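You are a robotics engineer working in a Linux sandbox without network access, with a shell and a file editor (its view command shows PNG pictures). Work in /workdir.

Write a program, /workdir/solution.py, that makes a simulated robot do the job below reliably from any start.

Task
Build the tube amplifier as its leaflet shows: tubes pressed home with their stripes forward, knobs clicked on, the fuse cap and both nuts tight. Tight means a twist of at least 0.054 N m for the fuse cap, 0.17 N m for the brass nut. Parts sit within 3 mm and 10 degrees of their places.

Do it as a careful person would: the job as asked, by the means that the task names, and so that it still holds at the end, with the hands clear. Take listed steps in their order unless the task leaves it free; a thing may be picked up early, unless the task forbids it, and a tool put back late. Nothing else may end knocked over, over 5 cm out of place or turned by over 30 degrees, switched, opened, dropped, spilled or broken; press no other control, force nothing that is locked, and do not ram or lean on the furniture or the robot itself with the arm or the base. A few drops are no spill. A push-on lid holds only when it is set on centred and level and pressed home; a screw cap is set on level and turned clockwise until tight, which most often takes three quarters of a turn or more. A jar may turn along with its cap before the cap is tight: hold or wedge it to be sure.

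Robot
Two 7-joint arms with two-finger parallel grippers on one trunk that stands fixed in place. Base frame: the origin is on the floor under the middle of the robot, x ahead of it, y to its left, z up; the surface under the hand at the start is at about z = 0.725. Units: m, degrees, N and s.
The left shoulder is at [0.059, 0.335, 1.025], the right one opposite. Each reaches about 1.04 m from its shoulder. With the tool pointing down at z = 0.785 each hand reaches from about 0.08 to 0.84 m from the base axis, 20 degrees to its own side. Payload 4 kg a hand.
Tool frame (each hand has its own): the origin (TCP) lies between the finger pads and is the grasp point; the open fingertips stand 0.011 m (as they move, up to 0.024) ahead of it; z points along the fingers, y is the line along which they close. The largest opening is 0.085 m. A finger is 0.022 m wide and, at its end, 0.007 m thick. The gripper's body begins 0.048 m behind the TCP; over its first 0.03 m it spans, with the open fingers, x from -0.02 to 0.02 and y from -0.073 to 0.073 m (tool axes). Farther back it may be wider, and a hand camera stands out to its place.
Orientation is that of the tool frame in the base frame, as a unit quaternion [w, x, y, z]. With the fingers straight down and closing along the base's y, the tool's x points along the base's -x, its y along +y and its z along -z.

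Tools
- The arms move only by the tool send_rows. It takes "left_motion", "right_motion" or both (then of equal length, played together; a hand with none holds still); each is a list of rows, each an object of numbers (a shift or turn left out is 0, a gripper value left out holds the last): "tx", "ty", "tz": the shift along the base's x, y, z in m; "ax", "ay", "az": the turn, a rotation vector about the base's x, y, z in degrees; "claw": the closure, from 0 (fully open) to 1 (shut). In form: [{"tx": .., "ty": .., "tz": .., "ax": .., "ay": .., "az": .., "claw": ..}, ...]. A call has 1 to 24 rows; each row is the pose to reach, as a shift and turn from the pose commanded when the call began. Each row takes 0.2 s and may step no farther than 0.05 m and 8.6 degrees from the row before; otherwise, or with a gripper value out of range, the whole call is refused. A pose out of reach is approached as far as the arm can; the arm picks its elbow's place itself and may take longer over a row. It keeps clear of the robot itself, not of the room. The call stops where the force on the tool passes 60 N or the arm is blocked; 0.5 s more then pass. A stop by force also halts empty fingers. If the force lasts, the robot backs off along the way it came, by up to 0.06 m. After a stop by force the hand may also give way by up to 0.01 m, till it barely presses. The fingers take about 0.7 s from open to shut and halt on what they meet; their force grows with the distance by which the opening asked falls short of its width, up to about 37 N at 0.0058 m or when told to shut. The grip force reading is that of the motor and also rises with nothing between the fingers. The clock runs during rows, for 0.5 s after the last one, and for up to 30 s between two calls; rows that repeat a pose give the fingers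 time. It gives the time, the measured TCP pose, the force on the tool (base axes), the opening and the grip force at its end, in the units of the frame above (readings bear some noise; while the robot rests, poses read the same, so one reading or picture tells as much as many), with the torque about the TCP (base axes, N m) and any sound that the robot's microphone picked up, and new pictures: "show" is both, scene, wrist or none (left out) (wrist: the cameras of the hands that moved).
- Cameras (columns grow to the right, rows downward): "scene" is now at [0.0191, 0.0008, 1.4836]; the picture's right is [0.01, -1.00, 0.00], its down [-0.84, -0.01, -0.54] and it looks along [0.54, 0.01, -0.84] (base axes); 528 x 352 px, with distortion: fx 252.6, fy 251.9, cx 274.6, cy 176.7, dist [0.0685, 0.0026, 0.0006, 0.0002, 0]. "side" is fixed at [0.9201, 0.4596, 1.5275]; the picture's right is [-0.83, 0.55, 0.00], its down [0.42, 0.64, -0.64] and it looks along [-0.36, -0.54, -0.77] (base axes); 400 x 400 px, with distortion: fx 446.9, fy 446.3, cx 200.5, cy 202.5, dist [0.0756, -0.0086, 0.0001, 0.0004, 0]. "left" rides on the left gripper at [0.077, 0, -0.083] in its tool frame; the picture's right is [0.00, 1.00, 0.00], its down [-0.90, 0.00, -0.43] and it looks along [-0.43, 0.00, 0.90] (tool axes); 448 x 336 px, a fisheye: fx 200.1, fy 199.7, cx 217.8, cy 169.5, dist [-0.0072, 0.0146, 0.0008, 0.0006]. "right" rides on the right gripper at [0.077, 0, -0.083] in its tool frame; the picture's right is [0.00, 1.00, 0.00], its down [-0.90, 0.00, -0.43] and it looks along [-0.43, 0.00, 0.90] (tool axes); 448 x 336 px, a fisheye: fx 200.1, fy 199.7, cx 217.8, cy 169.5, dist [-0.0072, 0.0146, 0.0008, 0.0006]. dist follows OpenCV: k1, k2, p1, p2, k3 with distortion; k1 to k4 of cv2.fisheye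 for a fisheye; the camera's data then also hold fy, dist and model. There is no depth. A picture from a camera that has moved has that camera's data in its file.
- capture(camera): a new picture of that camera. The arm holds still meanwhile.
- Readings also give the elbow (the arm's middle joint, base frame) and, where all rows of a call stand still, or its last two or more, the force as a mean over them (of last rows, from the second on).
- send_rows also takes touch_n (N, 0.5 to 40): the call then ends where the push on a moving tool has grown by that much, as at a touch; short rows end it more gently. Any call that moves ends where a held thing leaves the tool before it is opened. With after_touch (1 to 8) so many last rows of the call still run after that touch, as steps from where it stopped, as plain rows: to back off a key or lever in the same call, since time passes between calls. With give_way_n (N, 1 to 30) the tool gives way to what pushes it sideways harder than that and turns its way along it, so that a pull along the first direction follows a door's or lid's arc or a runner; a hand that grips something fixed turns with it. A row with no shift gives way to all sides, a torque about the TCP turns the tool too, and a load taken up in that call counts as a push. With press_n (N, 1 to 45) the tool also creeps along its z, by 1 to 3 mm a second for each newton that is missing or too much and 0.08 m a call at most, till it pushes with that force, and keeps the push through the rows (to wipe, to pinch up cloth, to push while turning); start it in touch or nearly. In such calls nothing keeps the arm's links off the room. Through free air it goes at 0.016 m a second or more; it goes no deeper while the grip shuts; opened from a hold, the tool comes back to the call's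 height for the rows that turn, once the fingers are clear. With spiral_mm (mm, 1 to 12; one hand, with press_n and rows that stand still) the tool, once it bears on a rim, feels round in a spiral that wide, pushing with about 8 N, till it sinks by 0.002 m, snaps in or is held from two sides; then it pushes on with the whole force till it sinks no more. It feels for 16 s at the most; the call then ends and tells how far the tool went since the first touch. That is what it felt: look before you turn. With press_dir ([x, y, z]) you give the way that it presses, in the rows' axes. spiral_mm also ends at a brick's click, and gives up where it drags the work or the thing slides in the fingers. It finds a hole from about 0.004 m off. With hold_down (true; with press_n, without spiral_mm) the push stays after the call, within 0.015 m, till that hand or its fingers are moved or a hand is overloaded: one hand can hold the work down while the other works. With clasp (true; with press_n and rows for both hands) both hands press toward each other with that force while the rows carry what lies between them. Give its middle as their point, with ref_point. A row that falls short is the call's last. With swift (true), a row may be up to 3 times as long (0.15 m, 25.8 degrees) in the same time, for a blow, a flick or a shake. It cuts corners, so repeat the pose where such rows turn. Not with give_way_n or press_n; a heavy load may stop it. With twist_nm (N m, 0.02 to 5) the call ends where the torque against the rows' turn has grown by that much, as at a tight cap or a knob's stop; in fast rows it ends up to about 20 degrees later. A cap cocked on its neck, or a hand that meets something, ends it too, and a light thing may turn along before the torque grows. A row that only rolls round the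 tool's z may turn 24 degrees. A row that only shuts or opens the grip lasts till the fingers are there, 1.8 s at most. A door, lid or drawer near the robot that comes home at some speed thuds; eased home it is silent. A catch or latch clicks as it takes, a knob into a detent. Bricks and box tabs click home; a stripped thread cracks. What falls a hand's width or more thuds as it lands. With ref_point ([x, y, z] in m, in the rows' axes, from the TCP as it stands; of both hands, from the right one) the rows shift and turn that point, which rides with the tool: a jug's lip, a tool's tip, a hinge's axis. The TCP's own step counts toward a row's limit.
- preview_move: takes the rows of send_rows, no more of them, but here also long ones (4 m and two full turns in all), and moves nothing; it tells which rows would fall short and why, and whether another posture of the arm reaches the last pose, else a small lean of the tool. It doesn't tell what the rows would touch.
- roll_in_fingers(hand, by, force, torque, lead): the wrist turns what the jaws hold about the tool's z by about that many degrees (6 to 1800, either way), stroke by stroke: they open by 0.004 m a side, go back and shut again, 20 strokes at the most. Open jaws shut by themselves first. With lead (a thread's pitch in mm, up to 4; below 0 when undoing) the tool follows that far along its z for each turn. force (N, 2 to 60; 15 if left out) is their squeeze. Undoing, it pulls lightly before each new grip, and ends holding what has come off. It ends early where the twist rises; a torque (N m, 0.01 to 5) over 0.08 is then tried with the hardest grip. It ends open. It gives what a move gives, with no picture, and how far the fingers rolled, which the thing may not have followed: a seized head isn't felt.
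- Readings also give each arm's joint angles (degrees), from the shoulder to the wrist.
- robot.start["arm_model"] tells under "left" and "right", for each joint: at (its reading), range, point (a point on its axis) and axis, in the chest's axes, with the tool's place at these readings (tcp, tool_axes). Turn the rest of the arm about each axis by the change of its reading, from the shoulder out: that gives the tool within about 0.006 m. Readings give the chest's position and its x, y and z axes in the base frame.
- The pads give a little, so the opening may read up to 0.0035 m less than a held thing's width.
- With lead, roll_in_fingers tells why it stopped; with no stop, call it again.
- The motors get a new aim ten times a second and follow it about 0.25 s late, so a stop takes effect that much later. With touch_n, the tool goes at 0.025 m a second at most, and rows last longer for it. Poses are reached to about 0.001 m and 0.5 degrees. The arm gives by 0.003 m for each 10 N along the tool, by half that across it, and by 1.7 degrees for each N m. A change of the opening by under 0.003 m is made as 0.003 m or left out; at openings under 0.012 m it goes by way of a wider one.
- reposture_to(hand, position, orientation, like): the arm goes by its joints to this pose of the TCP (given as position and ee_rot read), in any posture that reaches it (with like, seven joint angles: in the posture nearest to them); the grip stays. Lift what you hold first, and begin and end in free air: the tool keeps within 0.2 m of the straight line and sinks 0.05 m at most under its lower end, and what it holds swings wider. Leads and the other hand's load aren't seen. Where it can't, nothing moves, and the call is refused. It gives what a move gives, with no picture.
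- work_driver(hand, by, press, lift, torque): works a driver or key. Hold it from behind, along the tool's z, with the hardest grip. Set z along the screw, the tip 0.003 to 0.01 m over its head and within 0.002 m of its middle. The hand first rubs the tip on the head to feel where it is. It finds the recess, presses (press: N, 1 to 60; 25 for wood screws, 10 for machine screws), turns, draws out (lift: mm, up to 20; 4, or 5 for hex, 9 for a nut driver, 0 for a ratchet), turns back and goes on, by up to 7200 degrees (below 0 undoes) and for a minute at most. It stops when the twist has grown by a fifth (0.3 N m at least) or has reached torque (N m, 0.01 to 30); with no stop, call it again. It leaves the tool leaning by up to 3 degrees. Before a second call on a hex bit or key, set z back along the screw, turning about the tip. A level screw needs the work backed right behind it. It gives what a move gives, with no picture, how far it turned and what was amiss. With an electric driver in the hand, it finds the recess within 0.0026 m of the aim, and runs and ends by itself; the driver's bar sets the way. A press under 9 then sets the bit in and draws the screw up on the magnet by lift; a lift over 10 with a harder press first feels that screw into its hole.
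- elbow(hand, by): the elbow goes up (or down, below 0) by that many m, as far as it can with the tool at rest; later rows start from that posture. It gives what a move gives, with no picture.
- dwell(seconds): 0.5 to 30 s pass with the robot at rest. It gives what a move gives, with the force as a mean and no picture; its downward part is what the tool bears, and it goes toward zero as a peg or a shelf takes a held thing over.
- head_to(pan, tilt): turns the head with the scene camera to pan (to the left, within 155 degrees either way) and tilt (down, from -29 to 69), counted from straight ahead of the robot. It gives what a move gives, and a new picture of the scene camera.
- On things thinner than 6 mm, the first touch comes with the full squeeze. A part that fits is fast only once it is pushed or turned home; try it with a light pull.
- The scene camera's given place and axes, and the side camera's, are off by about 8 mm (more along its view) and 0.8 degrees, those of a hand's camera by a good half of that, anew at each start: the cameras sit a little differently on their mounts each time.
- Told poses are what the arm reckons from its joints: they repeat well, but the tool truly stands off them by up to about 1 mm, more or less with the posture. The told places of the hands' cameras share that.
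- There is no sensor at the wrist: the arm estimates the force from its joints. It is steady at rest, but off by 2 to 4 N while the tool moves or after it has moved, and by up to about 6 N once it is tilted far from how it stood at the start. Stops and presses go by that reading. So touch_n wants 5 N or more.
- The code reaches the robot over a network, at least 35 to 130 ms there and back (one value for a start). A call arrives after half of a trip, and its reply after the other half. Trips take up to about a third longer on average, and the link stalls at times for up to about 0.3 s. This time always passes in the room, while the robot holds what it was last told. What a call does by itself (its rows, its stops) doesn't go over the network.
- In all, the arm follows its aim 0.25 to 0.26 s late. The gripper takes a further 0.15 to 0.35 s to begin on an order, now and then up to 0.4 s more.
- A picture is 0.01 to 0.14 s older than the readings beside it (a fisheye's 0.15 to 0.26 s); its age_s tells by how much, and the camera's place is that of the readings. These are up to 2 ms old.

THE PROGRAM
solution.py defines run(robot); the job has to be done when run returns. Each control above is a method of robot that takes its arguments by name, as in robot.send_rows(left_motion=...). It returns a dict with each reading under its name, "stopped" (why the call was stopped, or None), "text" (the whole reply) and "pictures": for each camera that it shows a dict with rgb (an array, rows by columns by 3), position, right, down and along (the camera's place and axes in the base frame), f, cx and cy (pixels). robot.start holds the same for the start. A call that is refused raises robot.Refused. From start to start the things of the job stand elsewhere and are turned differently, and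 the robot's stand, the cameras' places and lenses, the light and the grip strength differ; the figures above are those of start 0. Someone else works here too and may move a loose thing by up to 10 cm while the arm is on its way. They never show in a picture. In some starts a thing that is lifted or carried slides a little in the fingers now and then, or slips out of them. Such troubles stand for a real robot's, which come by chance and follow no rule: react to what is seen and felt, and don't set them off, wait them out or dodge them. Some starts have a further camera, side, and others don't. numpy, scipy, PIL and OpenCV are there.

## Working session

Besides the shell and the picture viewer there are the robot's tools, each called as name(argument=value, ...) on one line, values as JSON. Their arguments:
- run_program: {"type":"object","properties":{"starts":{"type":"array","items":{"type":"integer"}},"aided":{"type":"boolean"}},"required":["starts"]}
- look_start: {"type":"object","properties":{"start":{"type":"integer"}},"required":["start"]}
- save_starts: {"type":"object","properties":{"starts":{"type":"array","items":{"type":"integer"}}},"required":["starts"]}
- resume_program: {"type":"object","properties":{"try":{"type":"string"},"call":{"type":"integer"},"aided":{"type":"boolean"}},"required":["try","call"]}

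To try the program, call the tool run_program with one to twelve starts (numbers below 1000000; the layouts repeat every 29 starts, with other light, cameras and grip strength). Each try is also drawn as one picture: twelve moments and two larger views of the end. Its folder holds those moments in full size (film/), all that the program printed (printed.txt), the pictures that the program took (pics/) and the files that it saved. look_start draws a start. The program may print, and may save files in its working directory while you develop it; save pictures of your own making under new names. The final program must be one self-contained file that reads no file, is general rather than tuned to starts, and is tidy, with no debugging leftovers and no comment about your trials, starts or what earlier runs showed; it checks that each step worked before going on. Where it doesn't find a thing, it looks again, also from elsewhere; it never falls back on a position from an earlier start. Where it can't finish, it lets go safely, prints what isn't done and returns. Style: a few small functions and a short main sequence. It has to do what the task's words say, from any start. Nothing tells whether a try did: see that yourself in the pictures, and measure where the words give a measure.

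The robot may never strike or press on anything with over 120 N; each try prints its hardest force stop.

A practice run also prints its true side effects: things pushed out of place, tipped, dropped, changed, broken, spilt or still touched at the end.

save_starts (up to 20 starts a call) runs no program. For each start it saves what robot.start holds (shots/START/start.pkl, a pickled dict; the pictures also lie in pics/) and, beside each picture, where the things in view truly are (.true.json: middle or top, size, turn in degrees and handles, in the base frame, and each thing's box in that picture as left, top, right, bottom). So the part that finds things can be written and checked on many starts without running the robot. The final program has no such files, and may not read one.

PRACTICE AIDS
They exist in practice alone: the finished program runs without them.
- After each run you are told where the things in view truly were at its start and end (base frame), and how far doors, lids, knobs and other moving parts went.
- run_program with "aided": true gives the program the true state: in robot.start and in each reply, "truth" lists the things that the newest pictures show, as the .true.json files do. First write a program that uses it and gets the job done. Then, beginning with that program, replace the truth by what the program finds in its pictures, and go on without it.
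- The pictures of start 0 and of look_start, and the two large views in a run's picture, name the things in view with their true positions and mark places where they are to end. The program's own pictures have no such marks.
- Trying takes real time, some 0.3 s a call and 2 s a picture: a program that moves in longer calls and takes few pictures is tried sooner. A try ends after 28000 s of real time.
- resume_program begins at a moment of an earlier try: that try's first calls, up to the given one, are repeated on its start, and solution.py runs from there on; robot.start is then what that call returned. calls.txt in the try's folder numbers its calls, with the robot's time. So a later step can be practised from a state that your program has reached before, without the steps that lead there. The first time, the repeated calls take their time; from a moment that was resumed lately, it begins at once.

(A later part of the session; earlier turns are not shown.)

```bash
cd /workdir; cat src/a_core.py src/b_view.py src/c_arm.py
```

```text
from copy import copy
from functools import cache
from itertools import product

import cv2
import numpy as np
from scipy import ndimage
from scipy.spatial.transform import Rotation

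X, Y, UP = np.eye(3)


def unit(v):
    v = np.asarray(v, float)
    return v / (np.linalg.norm(v, axis=-1, keepdims=True) + 1e-12)


def cross(a, b):
    return np.array([a[1] * b[2] - a[2] * b[1], a[2] * b[0] - a[0] * b[2], a[0] * b[1] - a[1] * b[0]])


def rotmat(w):
    return cv2.Rodrigues(np.asarray(w, float))[0]


def rotvec(R):
    return Rotation.from_matrix(R).as_rotvec()


def turn(axis, degrees):
    return rotmat(unit(axis) * np.radians(degrees))


def angle_between(a, b):
    return np.degrees(np.arccos(np.clip(unit(a) @ unit(b), -1, 1)))


def angle_about(axis, a, b):
    """The turn about the axis that takes a to b, in degrees."""
    return np.degrees(np.arctan2(cross(a, b) @ axis, a @ b - (a @ axis) * (b @ axis)))


def wrap(degrees):
    return (degrees + 180) % 360 - 180


def heading(degrees):
    return np.array([np.cos(np.radians(degrees)), np.sin(np.radians(degrees)), 0.0])


def frame(z, x):
    """Axes (as columns) with the given z and an x as near to the given one as can be."""
    z = unit(z)
    x = unit(x - z * (x @ z))
    return np.c_[x, cross(z, x), z]


def down(azimuth, tilt=0.0):
    """Tool axes with the fingers down and the camera towards the azimuth; a tilt raises the camera."""
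    return frame(-UP, heading(azimuth)) @ turn(Y, tilt)


def inverse(at, axes):
    return -axes.T @ at, axes.T


def apart(a, b):
    """The level distance of two points."""
    return np.hypot(a[0] - b[0], a[1] - b[1])


class View:
    """A picture and its camera. mount (turn, shift in the camera's axes) corrects the told pose."""

    def __init__(self, picture, mount):
        self.rgb = picture['rgb'].astype(np.float32)
        self.told_at = np.array(picture['position'], float)
        self.told_axes = frame(picture['along'], np.array(picture['right'], float))
        self.focal = np.array([picture['f'], picture['fy']])
        self.centre = np.array([picture['cx'], picture['cy']])
        self.dist = np.array(picture['dist'], float)
        self.fisheye = picture['model'] == 'fisheye'
        self.mount = mount

    def pose(self, mount=None):
        mount = self.mount if mount is None else mount
        return self.told_at + self.told_axes @ mount[3:], self.told_axes @ rotmat(mount[:3])

    def moved(self, pose):
        view = copy(self)
        view.told_at, view.told_axes = pose[0] + pose[1] @ self.told_at, pose[1] @ self.told_axes
        return view

    def project(self, points, mount=None):
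        at, axes, k, focal, centre = (v.astype(points.dtype) for v in (*self.pose(mount), self.dist, self.focal, self.centre))
        c = (points - at) @ axes
        if self.fisheye:
            radius = np.hypot(c[..., 0], c[..., 1]) + 1e-9
            angle = np.arctan2(radius, c[..., 2])
            s = angle * angle
            scale = angle * (1 + s * (k[0] + s * (k[1] + s * (k[2] + s * k[3])))) / radius
        else:
            depth = np.maximum(c[..., 2], 1e-3)
            s = (c[..., 0] ** 2 + c[..., 1] ** 2) / depth ** 2
            scale = (1 + s * (k[0] + s * k[1])) / depth
        return c[..., :2] * scale[..., None] * focal + centre

    def sample(self, points, image=None):
        """The picture's colours at a grid of points."""
        uv = self.project(points).astype(np.float32)
        return cv2.remap(self.rgb if image is None else image, uv[..., 0], uv[..., 1], cv2.INTER_LINEAR)

    def shows(self, points):
        """Whether points lie well inside the picture."""
        uv = self.project(points)
        inside = (uv > 4).all(-1) & (uv < np.array(self.rgb.shape[1::-1]) - 5).all(-1)
        return inside & ((np.linalg.norm(uv - self.centre, axis=-1) < 205) | (not self.fisheye))


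UPPER_ARM, FOREARM, HAND = 0.4208, 0.3143, 0.3095
CAMERA_AT, CAMERA_ALONG = np.array([0.0778, 0, -0.0825]), unit([-0.431, 0, 0.902])
MAX_OPENING = 0.085


class Trouble(Exception):
    """A step did not work."""


class Fast(Exception):
    """A part that was to be taken off its seat sits fast there."""


def tip_ahead(opening):
    """How far the fingertips stand ahead of the TCP."""
    return np.sqrt(0.0572 ** 2 - (opening / 2 - 0.0052) ** 2) - 0.0327


def rows_between(start, goal, step, turn_step):
    turned = np.degrees(np.linalg.norm(rotvec(goal[1] @ start[1].T)))
    return max(np.linalg.norm(goal[0] - start[0]) / step, turned / turn_step)


def straight(start, goal, step=0.045, turn_step=8.2):
    """Poses along a straight line."""
    shift, twist = goal[0] - start[0], rotvec(goal[1] @ start[1].T)
    count = int(rows_between(start, goal, step, turn_step)) + 1
    return [(start[0] + share * shift, rotmat(share * twist) @ start[1]) for share in np.arange(1, count + 1) / count]


class Arm:
    """One arm with its gripper and camera. aim is the pose last commanded, hold the part in its fingers,
    and source the pose in which it picked that up."""

    def __init__(self, cell, name):
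        self.cell, self.robot, self.name = cell, cell.robot, name
        self.side = 1 if name == 'left' else -1
        self.shoulder = np.array([0.059, 0.335 * self.side, 1.025])
        self.model = self.robot.start['arm_model'][name]
        self.mount, self.whites, self.hold, self.source = np.zeros(6), None, None, None
        self.aim = self.at, self.axes

    @property
    def other(self):
        return self.cell.arms[self.side > 0]

    def reading(self, key):
        return np.array(self.cell.reply[f'{self.name}_{key}'], float)

    @property
    def at(self):
        return self.reading('position')

    @property
    def axes(self):
        return Rotation.from_quat(np.roll(self.reading('ee_rot'), -1)).as_matrix()

    @property
    def opening(self):
        return float(self.reading('width'))

    def forward(self, joints):
        """The tool's pose at these joint angles, and each joint's point and axis."""
        R, shift, pivots, axes = np.eye(3), np.array(self.robot.start['chest position']), [], []
        for point, axis, angle in zip(self.model['point'], self.model['axis'], joints - self.model['at']):
            pivots.append(R @ point + shift)
            axes.append(R @ axis)
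            R = R @ rotmat(np.multiply(axis, np.radians(angle)))
            shift = pivots[-1] - R @ point
        x, _, z = np.array(self.model['tool_axes'])
        return R @ self.model['tcp'] + shift, R @ frame(z, x), np.array(pivots), np.array(axes)

    def elbow_drift(self, joints):
        """How far the elbow stands to the side of its highest place."""
        pivots = self.forward(joints)[2]
        return abs((pivots[3] - self.shoulder) @ unit(cross(UP, pivots[5] - self.shoulder)))

    def rows_before_drift(self, poses, most):
        """Through how many of the poses the joints, moving as little as they can, keep the elbow's drift under this."""
        joints = self.reading('joint angles')
        for count, (at, axes) in enumerate(poses):
            for _ in range(3):
                tool_at, tool_axes, pivots, hinges = self.forward(joints)
                error = np.r_[at - tool_at, 0.3 * cv2.Rodrigues(axes @ tool_axes.T)[0].ravel()]
                J = np.r_[np.cross(hinges, tool_at - pivots).T, 0.3 * hinges.T]
                joints = joints + np.degrees(J.T @ np.linalg.solve(J @ J.T + 2e-4 * np.eye(6), error))
            if self.elbow_drift(joints) > most or pivots[3, 1] < self.cell.wall + 0.11:
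                return count
        return len(poses)

    def tangled(self):
        """Whether the shoulder or the wrist has flipped over, or the wrist is at the end of its roll."""
        joints = self.reading('joint angles')
        return joints[5] < 5 or np.any(np.abs(joints[::2]) > [130, 110, 170, 173])

    def joints_for(self, at, axes):
        """Joint angles with the elbow up, and the distance from shoulder to wrist."""
        reach = at - HAND * axes[:, 2] - self.shoulder
        span = np.linalg.norm(reach)
        across = unit([-reach[1], reach[0], 0])
        fold = np.arccos(np.clip((span ** 2 - UPPER_ARM ** 2 - FOREARM ** 2) / (2 * UPPER_ARM * FOREARM), -1, 1))
        lean = np.arccos(reach[2] / span) - np.arctan2(FOREARM * np.sin(fold), UPPER_ARM + FOREARM * np.cos(fold))
        forearm = rotmat(across * (lean + fold))[:, 2]
        hinge = unit(cross(forearm, axes[:, 2]))
        return np.array([-self.side * np.degrees(np.arctan2(reach[1], reach[0])), np.degrees(lean), 0, np.degrees(fold),
                         self.side * angle_about(forearm, across, hinge), angle_between(forearm, axes[:, 2]),
                         self.side * angle_about(axes[:, 2], hinge, -axes[:, 1])]), span

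    def pose_for(self, joints):
        """The inverse of joints_for."""
        upper = turn(UP, -self.side * joints[0]) @ turn(Y, joints[1])
        fore = upper @ turn(Y, joints[3])
        axes = fore @ turn(UP, self.side * joints[4]) @ turn(Y, joints[5]) @ turn(UP, self.side * joints[6] + 180)
        return self.shoulder + UPPER_ARM * upper[:, 2] + FOREARM * fore[:, 2] + HAND * axes[:, 2], axes

    def strain(self, at, axes):
        """0 for an easy pose, growing towards the arm's limits, and infinite beyond them."""
        joints, span = self.joints_for(at, axes)
        wrist = at - HAND * axes[:, 2]
        used = np.array([(span - 0.67) / 0.058, (joints[0] - 45) / 35, (18 - joints[1]) / 13, (joints[3] - 120) / 20, (abs(joints[4]) - 100) / 40,
                         (joints[5] - 100) / 13, (40 - joints[5]) / 20, (abs(joints[6]) - 120) / 40,
                         (self.cell.wall + 0.14 - wrist[1]) / 0.05, (0.30 - apart(wrist, parking(self.other)[0])) / 0.12,
                         (0.26 - np.linalg.norm(wrist - self.other.shoulder)) / 0.09])
        return np.inf if used.max() > 1 else float(np.sum(np.maximum(used, 0) ** 2))

    def send(self, poses, **options):
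        """Play poses (at, axes) as rows; tell why the call stopped, if it did."""
        claw = {'claw': options.pop('claw')} if 'claw' in options else {}
        at, axes = self.aim
        rows = [dict(zip(('tx', 'ty', 'tz', 'ax', 'ay', 'az'),
                         map(float, np.r_[p - at, np.degrees(rotvec(R @ axes.T))])), **claw) for p, R in poses]
        reply = self.cell.reply = self.robot.send_rows(**{self.name + '_motion': rows}, **options)
        self.cell.snaps += 'snap' in (reply.get('heard') or '')
        self.aim = (self.at, self.axes) if reply['stopped'] or 'press_n' in options else poses[-1]
        if self.hold and self.opening < 0.6 * self.hold.width:
            raise Trouble(f'the {self.hold.kind.name} slipped out of the fingers')
        return reply['stopped']

    def swing(self, start, goal, step=0.045):
        """Poses along which the joints turn evenly, so that they stay within their ranges."""
        first, last = self.joints_for(*start)[0], self.joints_for(*goal)[0]
        first[6] += 360 * round((self.reading('joint angles')[6] - first[6]) / 360)
        coarse = [self.pose_for(joints) for joints in np.linspace(first, last, 9)]
        count = int(8 * max(rows_between(*leg, step, 7.8) for leg in zip(coarse, coarse[1:]))) + 1
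        return [self.pose_for(joints) for joints in np.linspace(first, last, count + 1)[1:-1]] + [goal]

    def play(self, poses, **options):
        for first in range(0, len(poses), 21):
            if stopped := self.send(poses[first:first + 21], **options):
                return stopped

    def line(self, at, axes=None, step=0.045, **options):
        return self.play(straight(self.aim, (at, self.aim[1] if axes is None else axes), step), **options)

    def glide(self, poses):
        """Go through free air, and raise the elbow whenever it is about to drift aside."""
        while poses:
            count = self.rows_before_drift(poses[:21], 0.11)
            if count < len(poses[:21]) and self.elbow_drift(self.reading('joint angles')) > 0.07:
                self.cell.reply = self.robot.elbow(hand=self.name, by=0.3)
                count = self.rows_before_drift(poses[:21], max(0.11, self.elbow_drift(self.reading('joint angles')) + 0.03))
            if stopped := self.send(poses[:max(count, 3)]):
                return stopped
            poses = poses[max(count, 3):]

    def set_opening(self, opening):
        self.send([self.aim], claw=float(np.clip(1 - opening / MAX_OPENING, 0, 1)))
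        return self.opening

    def ease(self):
        """Take back the push that a press has left."""
        for _ in range(3):
            push = self.reading('contact_force')[2]
            if push > 4:
                self.line(self.aim[0] + UP * 0.0007 * push)
                self.aim = self.at, self.aim[1]

    def touch(self, at, step=0.003):
        """Go on to a place till the tool is stopped twice at the same point; tell whether it was."""
        for _ in range(5):
            before = self.at
            if not self.line(at, step=step, touch_n=6):
                return False
            if np.linalg.norm(self.at - before) < 0.0008:
                break
        return True

    def rest(self):
        """Let the arm settle, and take its pose for the aim where they differ."""
        self.cell.reply = self.robot.dwell(seconds=0.5)
        if rows_between((self.at, self.axes), self.aim, 0.0014, 0.8) > 1:
            self.aim = self.at, self.axes

    def capture(self):
        self.rest()
        return View(self.robot.capture(camera=self.name)['pictures'][self.name], self.mount)
```

```bash
cd /workdir; cat src/d_chassis.py src/e_space.py
```

```text
# The chassis's frame: origin on its top plate amid the sockets, x to the right, y to the back.
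TABLE_Z, MAT_Z, DECK_Z = 0.725, 0.735, 0.7708
DECK_X, DECK_FRONT, DECK_BACK = 0.1292, -0.0695, 0.0795
SOCKETS = [np.array([x, 0, 0.014]) for x in (-0.064, -0.022, 0.022, 0.064)]
SHAFTS = [np.array([x, -0.047, 0]) for x in (-0.060, 0, 0.060)]
STUDS = [np.array([x, 0, 0.051]) for x in (-0.117, 0.117)]
FUSE_HOLDER = np.array([0.075, 0.055, 0.022])
TRANSFORMER = np.array([-0.030, 0.055, 0.034])

PIN_HOLES = np.array([0.0088 * heading(a) for a in np.arange(22.5, 360, 45)])
DIAL_TICKS = np.array([0.0155 * heading(a) for a in np.arange(-45, 226, 27)])
SPOTS = ([(p, PIN_HOLES, 0.04) for p in SOCKETS] + [(p, DIAL_TICKS, 0.012) for p in SHAFTS]
         + [(np.array([p[0], -0.0218, 0]), np.zeros((1, 3)), 0.06) for p in SOCKETS])
EDGES = ([(np.array([s * DECK_X, y, -0.0006]), s * X) for s in (-1, 1) for y in np.r_[-0.06:-0.01:4j, 0.015:0.07:4j]]
         + [(np.array([x, DECK_FRONT, -0.001]), -Y) for x in (-0.12, -0.1, -0.08, -0.04, -0.02, 0.02, 0.04, 0.08, 0.1, 0.12)]
         + [(np.array([x, DECK_BACK, -0.0008]), Y) for x in np.r_[-0.12:-0.09:3j, 0.02:0.12:7j]])


def plane_grid(at, axes, half_x, half_y, cell):
    """Points of a plane; rows run along its y, columns along its x."""
    xs, ys = (np.arange(-round(h / cell), round(h / cell) + 1) * cell for h in (half_x, half_y))
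    return at + xs[None, :, None] * axes[:, 0] + ys[:, None, None] * axes[:, 1]


def match_pattern(image, grid, pattern, half, yaws):
    """The best place and yaw of pattern(x, y) in a picture of a level grid, and its score."""
    cell = grid[0, 1, 0] - grid[0, 0, 0]
    best = (-np.inf,)
    for yaw in yaws:
        local = plane_grid(np.zeros(3), turn(UP, -yaw), half, half, cell)
        template = pattern(local[..., 0], local[..., 1]).astype(np.float32)
        score = cv2.filter2D(image, -1, template / np.abs(template).sum(), borderType=cv2.BORDER_CONSTANT)
        if score.max() > best[0]:
            best = (score.max(), grid[np.unravel_index(score.argmax(), score.shape)], yaw)
    return best


def deck_pattern(x, y):
    """Light where the top plate is, dark just round it and at the transformer and the fuse holder."""
    outside = np.maximum(np.abs(x) - DECK_X, np.maximum(DECK_FRONT - y, y - DECK_BACK))
    dark = (((outside > 0) & (outside < 0.012)) | (np.hypot(x - FUSE_HOLDER[0], y - FUSE_HOLDER[1]) < 0.009)
            | ((np.abs(x - TRANSFORMER[0]) < 0.034) & (np.abs(y - TRANSFORMER[1]) < 0.02)))
    light = (outside < 0) & ~dark & ((outside > -0.02) | (y > 0.025))
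    return light / light.sum() - dark / dark.sum()


def search_chassis(view, near, reach, yaws, cell):
    grid = plane_grid(np.r_[near[:2], DECK_Z], np.eye(3), reach + 0.17, reach + 0.17, cell)
    blue = view.sample(grid)[..., 2]
    _, at, yaw = match_pattern(np.minimum(blue / np.percentile(blue, 93), 1), grid, deck_pattern, 0.17, yaws)
    return at, turn(UP, yaw)


def find_spot(view, at, axes, dots, least, reach):
    """The pixel where a group of dark dots best fits, near a point of the chassis."""
    cell, margin = 0.0003, np.abs(dots).max() + 0.004
    grid = plane_grid(at, axes, margin + reach, margin + reach, cell)
    patch = np.log(view.sample(grid)[..., 1] + 8)
    darkness = np.clip(cv2.GaussianBlur(patch, (0, 0), 7) - cv2.GaussianBlur(patch, (0, 0), 2), -3 * least, 5 * least)
    middle, n = len(grid) // 2, int(reach / cell)
    shifts = np.round(dots[:, :2] / cell).astype(int) + middle
    score = np.mean([darkness[v - n:v + n + 1, u - n:u + n + 1] for u, v in shifts], 0)
    v, u = np.unravel_index(score.argmax(), score.shape)
    if score.max() > least and 0 < min(u, v) and max(u, v) < 2 * n:
        weight = np.maximum(score - 0.8 * score.max(), 0) * (np.hypot(*np.ogrid[-v:2 * n + 1 - v, -u:2 * n + 1 - u]) < 4)
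        v, u = (np.array(ndimage.center_of_mass(weight)) - n) * cell
        return view.project(at + axes @ [u, v, 0])


def find_edge(view, at, outward, along, reach):
    """The pixel where the light top plate ends, and the edge's normal in the picture."""
    grid = plane_grid(at, np.c_[outward, along], reach + 0.002, 0.004, 0.0002)
    profile = ((view.sample(grid)[..., 2] / 255) ** 2.2).mean(0)
    drop = -ndimage.gaussian_filter1d(profile, 3, order=1)
    i = drop.argmax()
    if 9 < i < len(drop) - 10 and profile[i + 10] < 0.7 * profile[i - 10] and profile[i - 10] > 0.03:
        point = grid[len(grid) // 2, i]
        tangent = unit(view.project(point + 0.002 * along) - view.project(point))
        return view.project(point), np.array([-tangent[1], tangent[0]])


def chassis_marks(view, pose, reach, in_sight):
    """Rows (point of the chassis, its pixel, the direction in which that pixel is known), and how many could be had."""
    at, axes = pose
    spots, edges = ([mark for mark in marks if in_sight(view, at + axes @ mark[0])] for marks in (SPOTS, EDGES))
    rows = []
    for point, dots, least in spots:
        pixel = find_spot(view, at + axes @ point, axes, dots, least, reach)
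        if pixel is not None:
            rows += [np.r_[point, pixel, direction] for direction in np.eye(2) * (1.5 if len(dots) > 1 else 1)]
    for point, outward in edges:
        found = find_edge(view, at + axes @ point, axes @ outward, axes @ cross(UP, outward), reach)
        rows += [np.r_[point, found[0], 0.6 * found[1]]] if found else []
    return np.reshape(rows, (-1, 7)), 2 * len(spots) + len(edges)


def fit_chassis(views, marks, pose, spread, mounts=()):
    """The pose that fits the marks best, and how many of them agree. spread tells how far it may turn and shift.
    The cameras' mounts that are given are fitted in place, and each view may be a little off on its own."""
    scale = np.r_[spread, np.tile([0.01] * 3 + [0.004] * 3, len(mounts)), np.tile([0.0012] * 3 + [0.0004] * 3, len(views))]
    x = np.r_[np.zeros(6), np.ravel(mounts), np.zeros(6 * len(views))]

    def misses(view, rows, change):
        points = pose[0] + change[3:6] + rows[:, :3] @ (rotmat(change[:3]) @ pose[1]).T
        return np.sum((view.project(points, view.mount + change[6:]) - rows[:, 3:5]) * rows[:, 5:], 1)

    for tolerance in (5, 3, 2, 1, 0.5, 0.4, 0.4):
        normal, agreeing = np.diag((0.3 / scale) ** 2), 0
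        slope = normal @ x
        for number, (view, rows) in enumerate(zip(views, marks), 1 + len(mounts)):
            blocks = [0, number] + [i + 1 for i, mount in enumerate(mounts) if mount is view.mount]
            index = (6 * np.array(blocks)[:, None] + np.arange(6)).ravel()
            miss = misses(view, rows, x[index[:12]])
            J = np.array([misses(view, rows, x[index[:12]] + step) - miss for step in 1e-6 * np.eye(12)]) / 1e-6
            J = np.r_[J, J[6:]][:len(index)]
            weighted = J / (1 + (miss / tolerance) ** 2)
            normal[np.ix_(index, index)] += weighted @ J.T
            slope[index] += weighted @ miss
            agreeing += np.sum(np.abs(miss) < 1)
        x -= np.linalg.solve(normal, slope)
        for mount, fitted in zip(mounts, x[6:].reshape(-1, 6)):
            mount[:] = fitted
    return (pose[0] + x[3:6], rotmat(x[:3]) @ pose[1]), agreeing


def deck_colour(views, pose):
    points = pose[0] + np.array([[[x, y, 0] for x in (-0.1, -0.09, 0.09, 0.1) for y in (-0.05, -0.03, 0.03)]]) @ pose[1].T
    return np.median(np.concatenate([view.sample(points)[view.shows(points)] for view in views]), 0)


class Solid:
    """A box, or a cylinder about its z, by its middle, axes and half sizes. A loose one may be nudged at need."""

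    def __init__(self, at, axes, half, cylinder=False, loose=False):
        self.at, self.axes, self.half = np.asarray(at, float), axes, np.asarray(half, float)
        self.cylinder, self.loose = cylinder, loose

    def moved(self, pose):
        return Solid(pose[0] + pose[1] @ self.at, pose[1] @ self.axes, self.half, self.cylinder, self.loose)

    def distance(self, points):
        local = (points - self.at) @ self.axes
        if self.cylinder:
            beyond = np.stack([np.hypot(local[..., 0], local[..., 1]), np.abs(local[..., 2])], -1) - self.half[1:]
        else:
            beyond = np.abs(local) - self.half
        return np.linalg.norm(np.maximum(beyond, 0), axis=-1) + np.minimum(beyond.max(-1), 0)


def box(low, high):
    return Solid(np.add(low, high) / 2, np.eye(3), np.subtract(high, low) / 2)


def post(foot, radius, height):
    return Solid(np.asarray(foot) + UP * height / 2, np.eye(3), [radius, radius, abs(height) / 2], True)


def hand_balls(opening):
    """Balls (x, y, z, radius in the tool's frame) that fill the gripper, its camera and the wrist."""
    y, tip = opening / 2, tip_ahead(opening)
    half = [(x, y + 0.0035, tip - back, 0.0042) for x in (-0.0078, 0, 0.0078) for back in (0.0035, 0.011, 0.019, 0.027)]
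    half += [(x, y + out, tip - back, 0.009) for x in (-0.007, 0.007)
             for out, back in ((0.007, 0.038), (0.012, 0.048), (0.023, 0.049))]
    half += [(x, out, z, 0.012) for x in (-0.009, 0.009)
             for out, z in ((0.008, -0.060), (y / 2 + 0.018, tip - 0.062), (y / 2 + 0.040, tip - 0.066))]
    half += [(0, y / 4 + 0.047, -0.085, 0.017), (-0.05, 0.009, -0.074, 0.014), (-0.048, 0.008, -0.094, 0.015),
             (0.082, 0.013, -0.099, 0.02), (0.08, 0.032, -0.101, 0.018), (0.058, 0.02, -0.118, 0.024)]
    middle = [(0, 0, -0.094, 0.037), (0, 0, -0.12, 0.042), (0, 0, -0.16, 0.047), (0, 0, -0.21, 0.05),
              (0, 0, -0.26, 0.06), (0, 0, -HAND, 0.08)]
    return np.vstack([half, np.multiply(half, [1, -1, 1, 1]), middle])


def placed(balls, at, axes):
    return np.c_[at + balls[:, :3] @ axes.T, balls[:, 3]]


def hand_solids(arm):
    return [solid.moved((arm.at, arm.axes)) for solid in (
        box([-0.012, -arm.opening / 2 - 0.008, -0.02], [0.012, arm.opening / 2 + 0.008, 0.024]),
        box([-0.021, -0.073, -0.1], [0.021, 0.073, -0.015]), box([-0.064, -0.025, -0.11], [0, 0.025, -0.06]),
        box([0, -0.05, -0.14], [0.102, 0.05, -0.079]), post([0, 0, -0.06], 0.05, -0.33))]


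def carried_balls(arm):
    """Balls that fill the hand and what it holds."""
    balls = hand_balls(arm.opening)
    if arm.hold:
        size = arm.hold.kind.size
        radius, long = np.median(size) / 2, size.argmax()
        along = np.linspace(-1, 1, 9) * (size[long] / 2 - radius / 2)
        balls = np.r_[balls, np.c_[arm.hold.at + along[:, None] * arm.hold.axes[:, long], np.full(9, radius)]]
    return balls


def clearances(balls, poses, solids):
    """For each pose of the tool (rows) and each solid (columns), the least gap between the balls and the solid."""
    points = np.array([at + balls[:, :3] @ axes.T for at, axes in poses])
    low, high = points.min((0, 1)), points.max((0, 1))
    gaps = np.full((len(poses), len(solids)), 0.05)
    for i, solid in enumerate(solids):
        if np.linalg.norm(solid.at - np.clip(solid.at, low, high)) < np.linalg.norm(solid.half) + 0.1:
            gaps[:, i] = np.minimum(0.05, (solid.distance(points) - balls[:, 3]).min(1))
    return gaps


OVER_DECK = box([-0.137, DECK_FRONT, -0.035], [0.137, DECK_BACK, 0.05])


def chassis_solids():
    return ([box([-0.137, DECK_FRONT - 0.002, -0.035], [0.137, DECK_BACK, 0]),
             box(TRANSFORMER - [0.034, 0.018, TRANSFORMER[2]], TRANSFORMER + [0.034, 0.018, 0]),
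             post(FUSE_HOLDER, 0.007, -FUSE_HOLDER[2])]
            + [post(p, 0.018, -p[2]) for p in SOCKETS] + [post(p, 0.003, -p[2]) for p in STUDS]
            + [post(p, 0.003, 0.015) for p in SHAFTS])


# The mat's frame: origin under its middle on the floor, x away from the robot, y to the left.
GROUND = [box([-1, -1, 0.5], [1, 1, TABLE_Z]), box([-0.14, -0.27, TABLE_Z], [0.14, 0.27, MAT_Z])]
PLATE_RESTS = [box([0.06, y - 0.004, MAT_Z], [0.13, y + 0.004, 0.747]) for y in (-0.09, 0.09)]
RACK = box([-0.004, 0.157, MAT_Z], [0.128, 0.265, 0.751])
RACK_TOP = [box([low, 0.158, MAT_Z], [high, 0.264, 0.751]) for low, high in ((-0.003, 0.009), (0.031, 0.094), (0.116, 0.127))]
FUSE_STAND = post([0.105, -0.24, MAT_Z], 0.009, 0.012)
ROOM = [box([-1, -0.8, 0.5], [1, -0.58, 2]), box([0.24, -0.6, 1.15], [0.5, 0.6, 1.4]),
        Solid([0.262, 0, 0.85], turn(Y, 27), [0.02, 0.212, 0.155])]
OFF_LIMITS = [box([0.177, -0.235, 0.5], [0.6, 0.235, 1]), box([0.11, -1, 0.5], [1, -0.36, 1]),
              box([-1, -1, 0.5], [-0.395, 1, 1]), box([-1, -1, 0.5], [1, -0.56, 1])]
CLUTTER = [box([-0.17, side * 0.45 - 0.17, 0.5], [0.45, side * 0.45 + 0.17, 0.785]) for side in (-1, 1)]
UNSEEN = box([-2, -2, 0], [2, 2, 0.83])


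def raised(arm, pose, height):
    """The pose lifted to a height, and drawn towards the shoulder as far as the arm needs."""
    at, axes = pose
    at = np.r_[at[:2], max(at[2], height)]
    while at[2] > pose[0][2] and arm.joints_for(at, axes)[1] > 0.722:
        at = at + 0.005 * unit((arm.shoulder - at) * [1, 1, 0])
    return at, axes


def route(arm, goal):
    """Poses along the lowest way to a goal that clears everything known: up, across and down."""
    def way(height, step):
        first, last = raised(arm, arm.aim, height), raised(arm, goal, height)
        return straight(arm.aim, first, step) + arm.swing(first, last, step) + straight(last, goal, step)

    balls, solids = carried_balls(arm), [UNSEEN] + arm.cell.in_the_way() + hand_solids(arm.other)
    rise = np.r_[0.6, [0.2] * (len(solids) - 1)]
    ends = clearances(balls, [arm.aim, goal], solids) - 0.002
    best = (-np.inf, None)
    for height in (0, 0.80, 0.83, 0.86, 0.89, 0.92, 0.95, 0.99, 1.03, 1.08):
        poses = way(height, 0.012)
        away = np.linalg.norm(np.array([at for at, _ in poses])[:, None] - [arm.aim[0], goal[0]], axis=2)
        spare = (clearances(balls, poses, solids) - np.minimum((ends + rise * away[..., None]).min(1), 0.02)).min()
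        if spare > best[0] + 0.001:
            best = (spare, height)
        if spare >= 0:
            break
    return way(best[1], 0.045)


def parking(arm):
    return np.array([0.42, 0.36 * arm.side, 0.94]), down(-30 * arm.side)


def untangle(arm):
    """Go to the parking place by the joints."""
    arm.line(*raised(arm, arm.aim, 0.97))
    at, axes = parking(arm)
    arm.cell.reply = arm.robot.reposture_to(hand=arm.name, position=at.tolist(), like=arm.joints_for(at, axes)[0].tolist(),
                                            orientation=np.roll(Rotation.from_matrix(axes).as_quat(), 1).tolist())
    arm.aim = arm.at, arm.axes


def travel(arm, at, axes, alone=True):
    """Go to a pose; alone, the other arm first gets out of the way."""
    if alone:
        park(arm.other)
    for _ in range(3):
        if arm.tangled():
            untangle(arm)
        stopped = arm.glide(route(arm, (at, axes)))
        if rows_between((arm.at, arm.axes), (at, axes), 0.002, 1) > 1:
            arm.rest()
        if rows_between((arm.at, arm.axes), (at, axes), 0.003, 1.5) < 1:
            return
        if stopped:
            break
    raise Trouble(f'the {arm.name} hand did not get to {at.round(3)}')


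def preset(arm, opening):
    """Set empty fingers to an opening, after rising as far as they need to meet nothing."""
    if abs(arm.opening - opening) > 0.001:
        balls = np.vstack([hand_balls(each) for each in np.linspace(arm.opening, opening, 6)])
        poses = [raised(arm, arm.aim, arm.aim[0][2] + rise) for rise in np.arange(0, 0.12, 0.01)]
        gaps = clearances(balls, poses, arm.cell.obstacles() if arm.cell.chassis else GROUND).min(1)
        if first := np.argmax(np.minimum(gaps, 0.005)):
            arm.line(*poses[first], step=0.015)
        arm.set_opening(opening)


def park(arm):
    if np.linalg.norm(arm.at - parking(arm)[0]) > 0.01:
        travel(arm, *parking(arm), alone=False)


def screened(point, eye, screens):
    """How far the screens come into the sight of a point from the eye: 0 not at all, 1 and more where they hide it."""
    way = point + np.arange(0.012, 0.13, 0.008)[:, None] * unit(eye - point)
    return max([np.clip(1 - solid.distance(way).min() / 0.012, 0, 2) for solid in screens], default=0)


def viewpoint(arm, target, distance, azimuth=None, slant=10.0, unlike=(), screens=()):
    """A clear, easy pose whose camera shows the target past the screens, from about this azimuth and slant,
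    and not as the views unlike."""
    balls, solids, now = carried_balls(arm), arm.cell.in_the_way(), angle_about(UP, X, arm.aim[1][:, 0])
    wish = -UP if azimuth is None else -turn(cross(UP, heading(azimuth)), slant) @ UP
    choices = []
    for turned, lean, farther in product(range(0, 360, 15), (-28, -15, 0, 12, 25, 38, 50), (0, 0.03, 0.07, 0.13)):
        axes = down(turned, 25.5 - lean)
        along = axes @ CAMERA_ALONG
        cost = ((angle_between(along, wish) - slant * (azimuth is None)) / 12) ** 2 + (wrap(turned - now) / 150) ** 2
        cost += farther / 0.02 + sum(max(0, 32 - angle_between(along, target - view.told_at)) / 4 for view in unlike)
        choices.append((cost, target - axes @ CAMERA_AT - along * (distance + farther), axes))
    best = (np.inf, None)
    for cost, at, axes in sorted(choices, key=lambda choice: choice[0]):
        if cost < best[0]:
            cost += 2 * arm.strain(at, axes) + 9 * screened(target, at + axes @ CAMERA_AT, screens)
            if cost < best[0] and clearances(balls, [(at, axes)], solids).min() > 0.015:
                best = (cost, (at, axes))
    return best[1]
```

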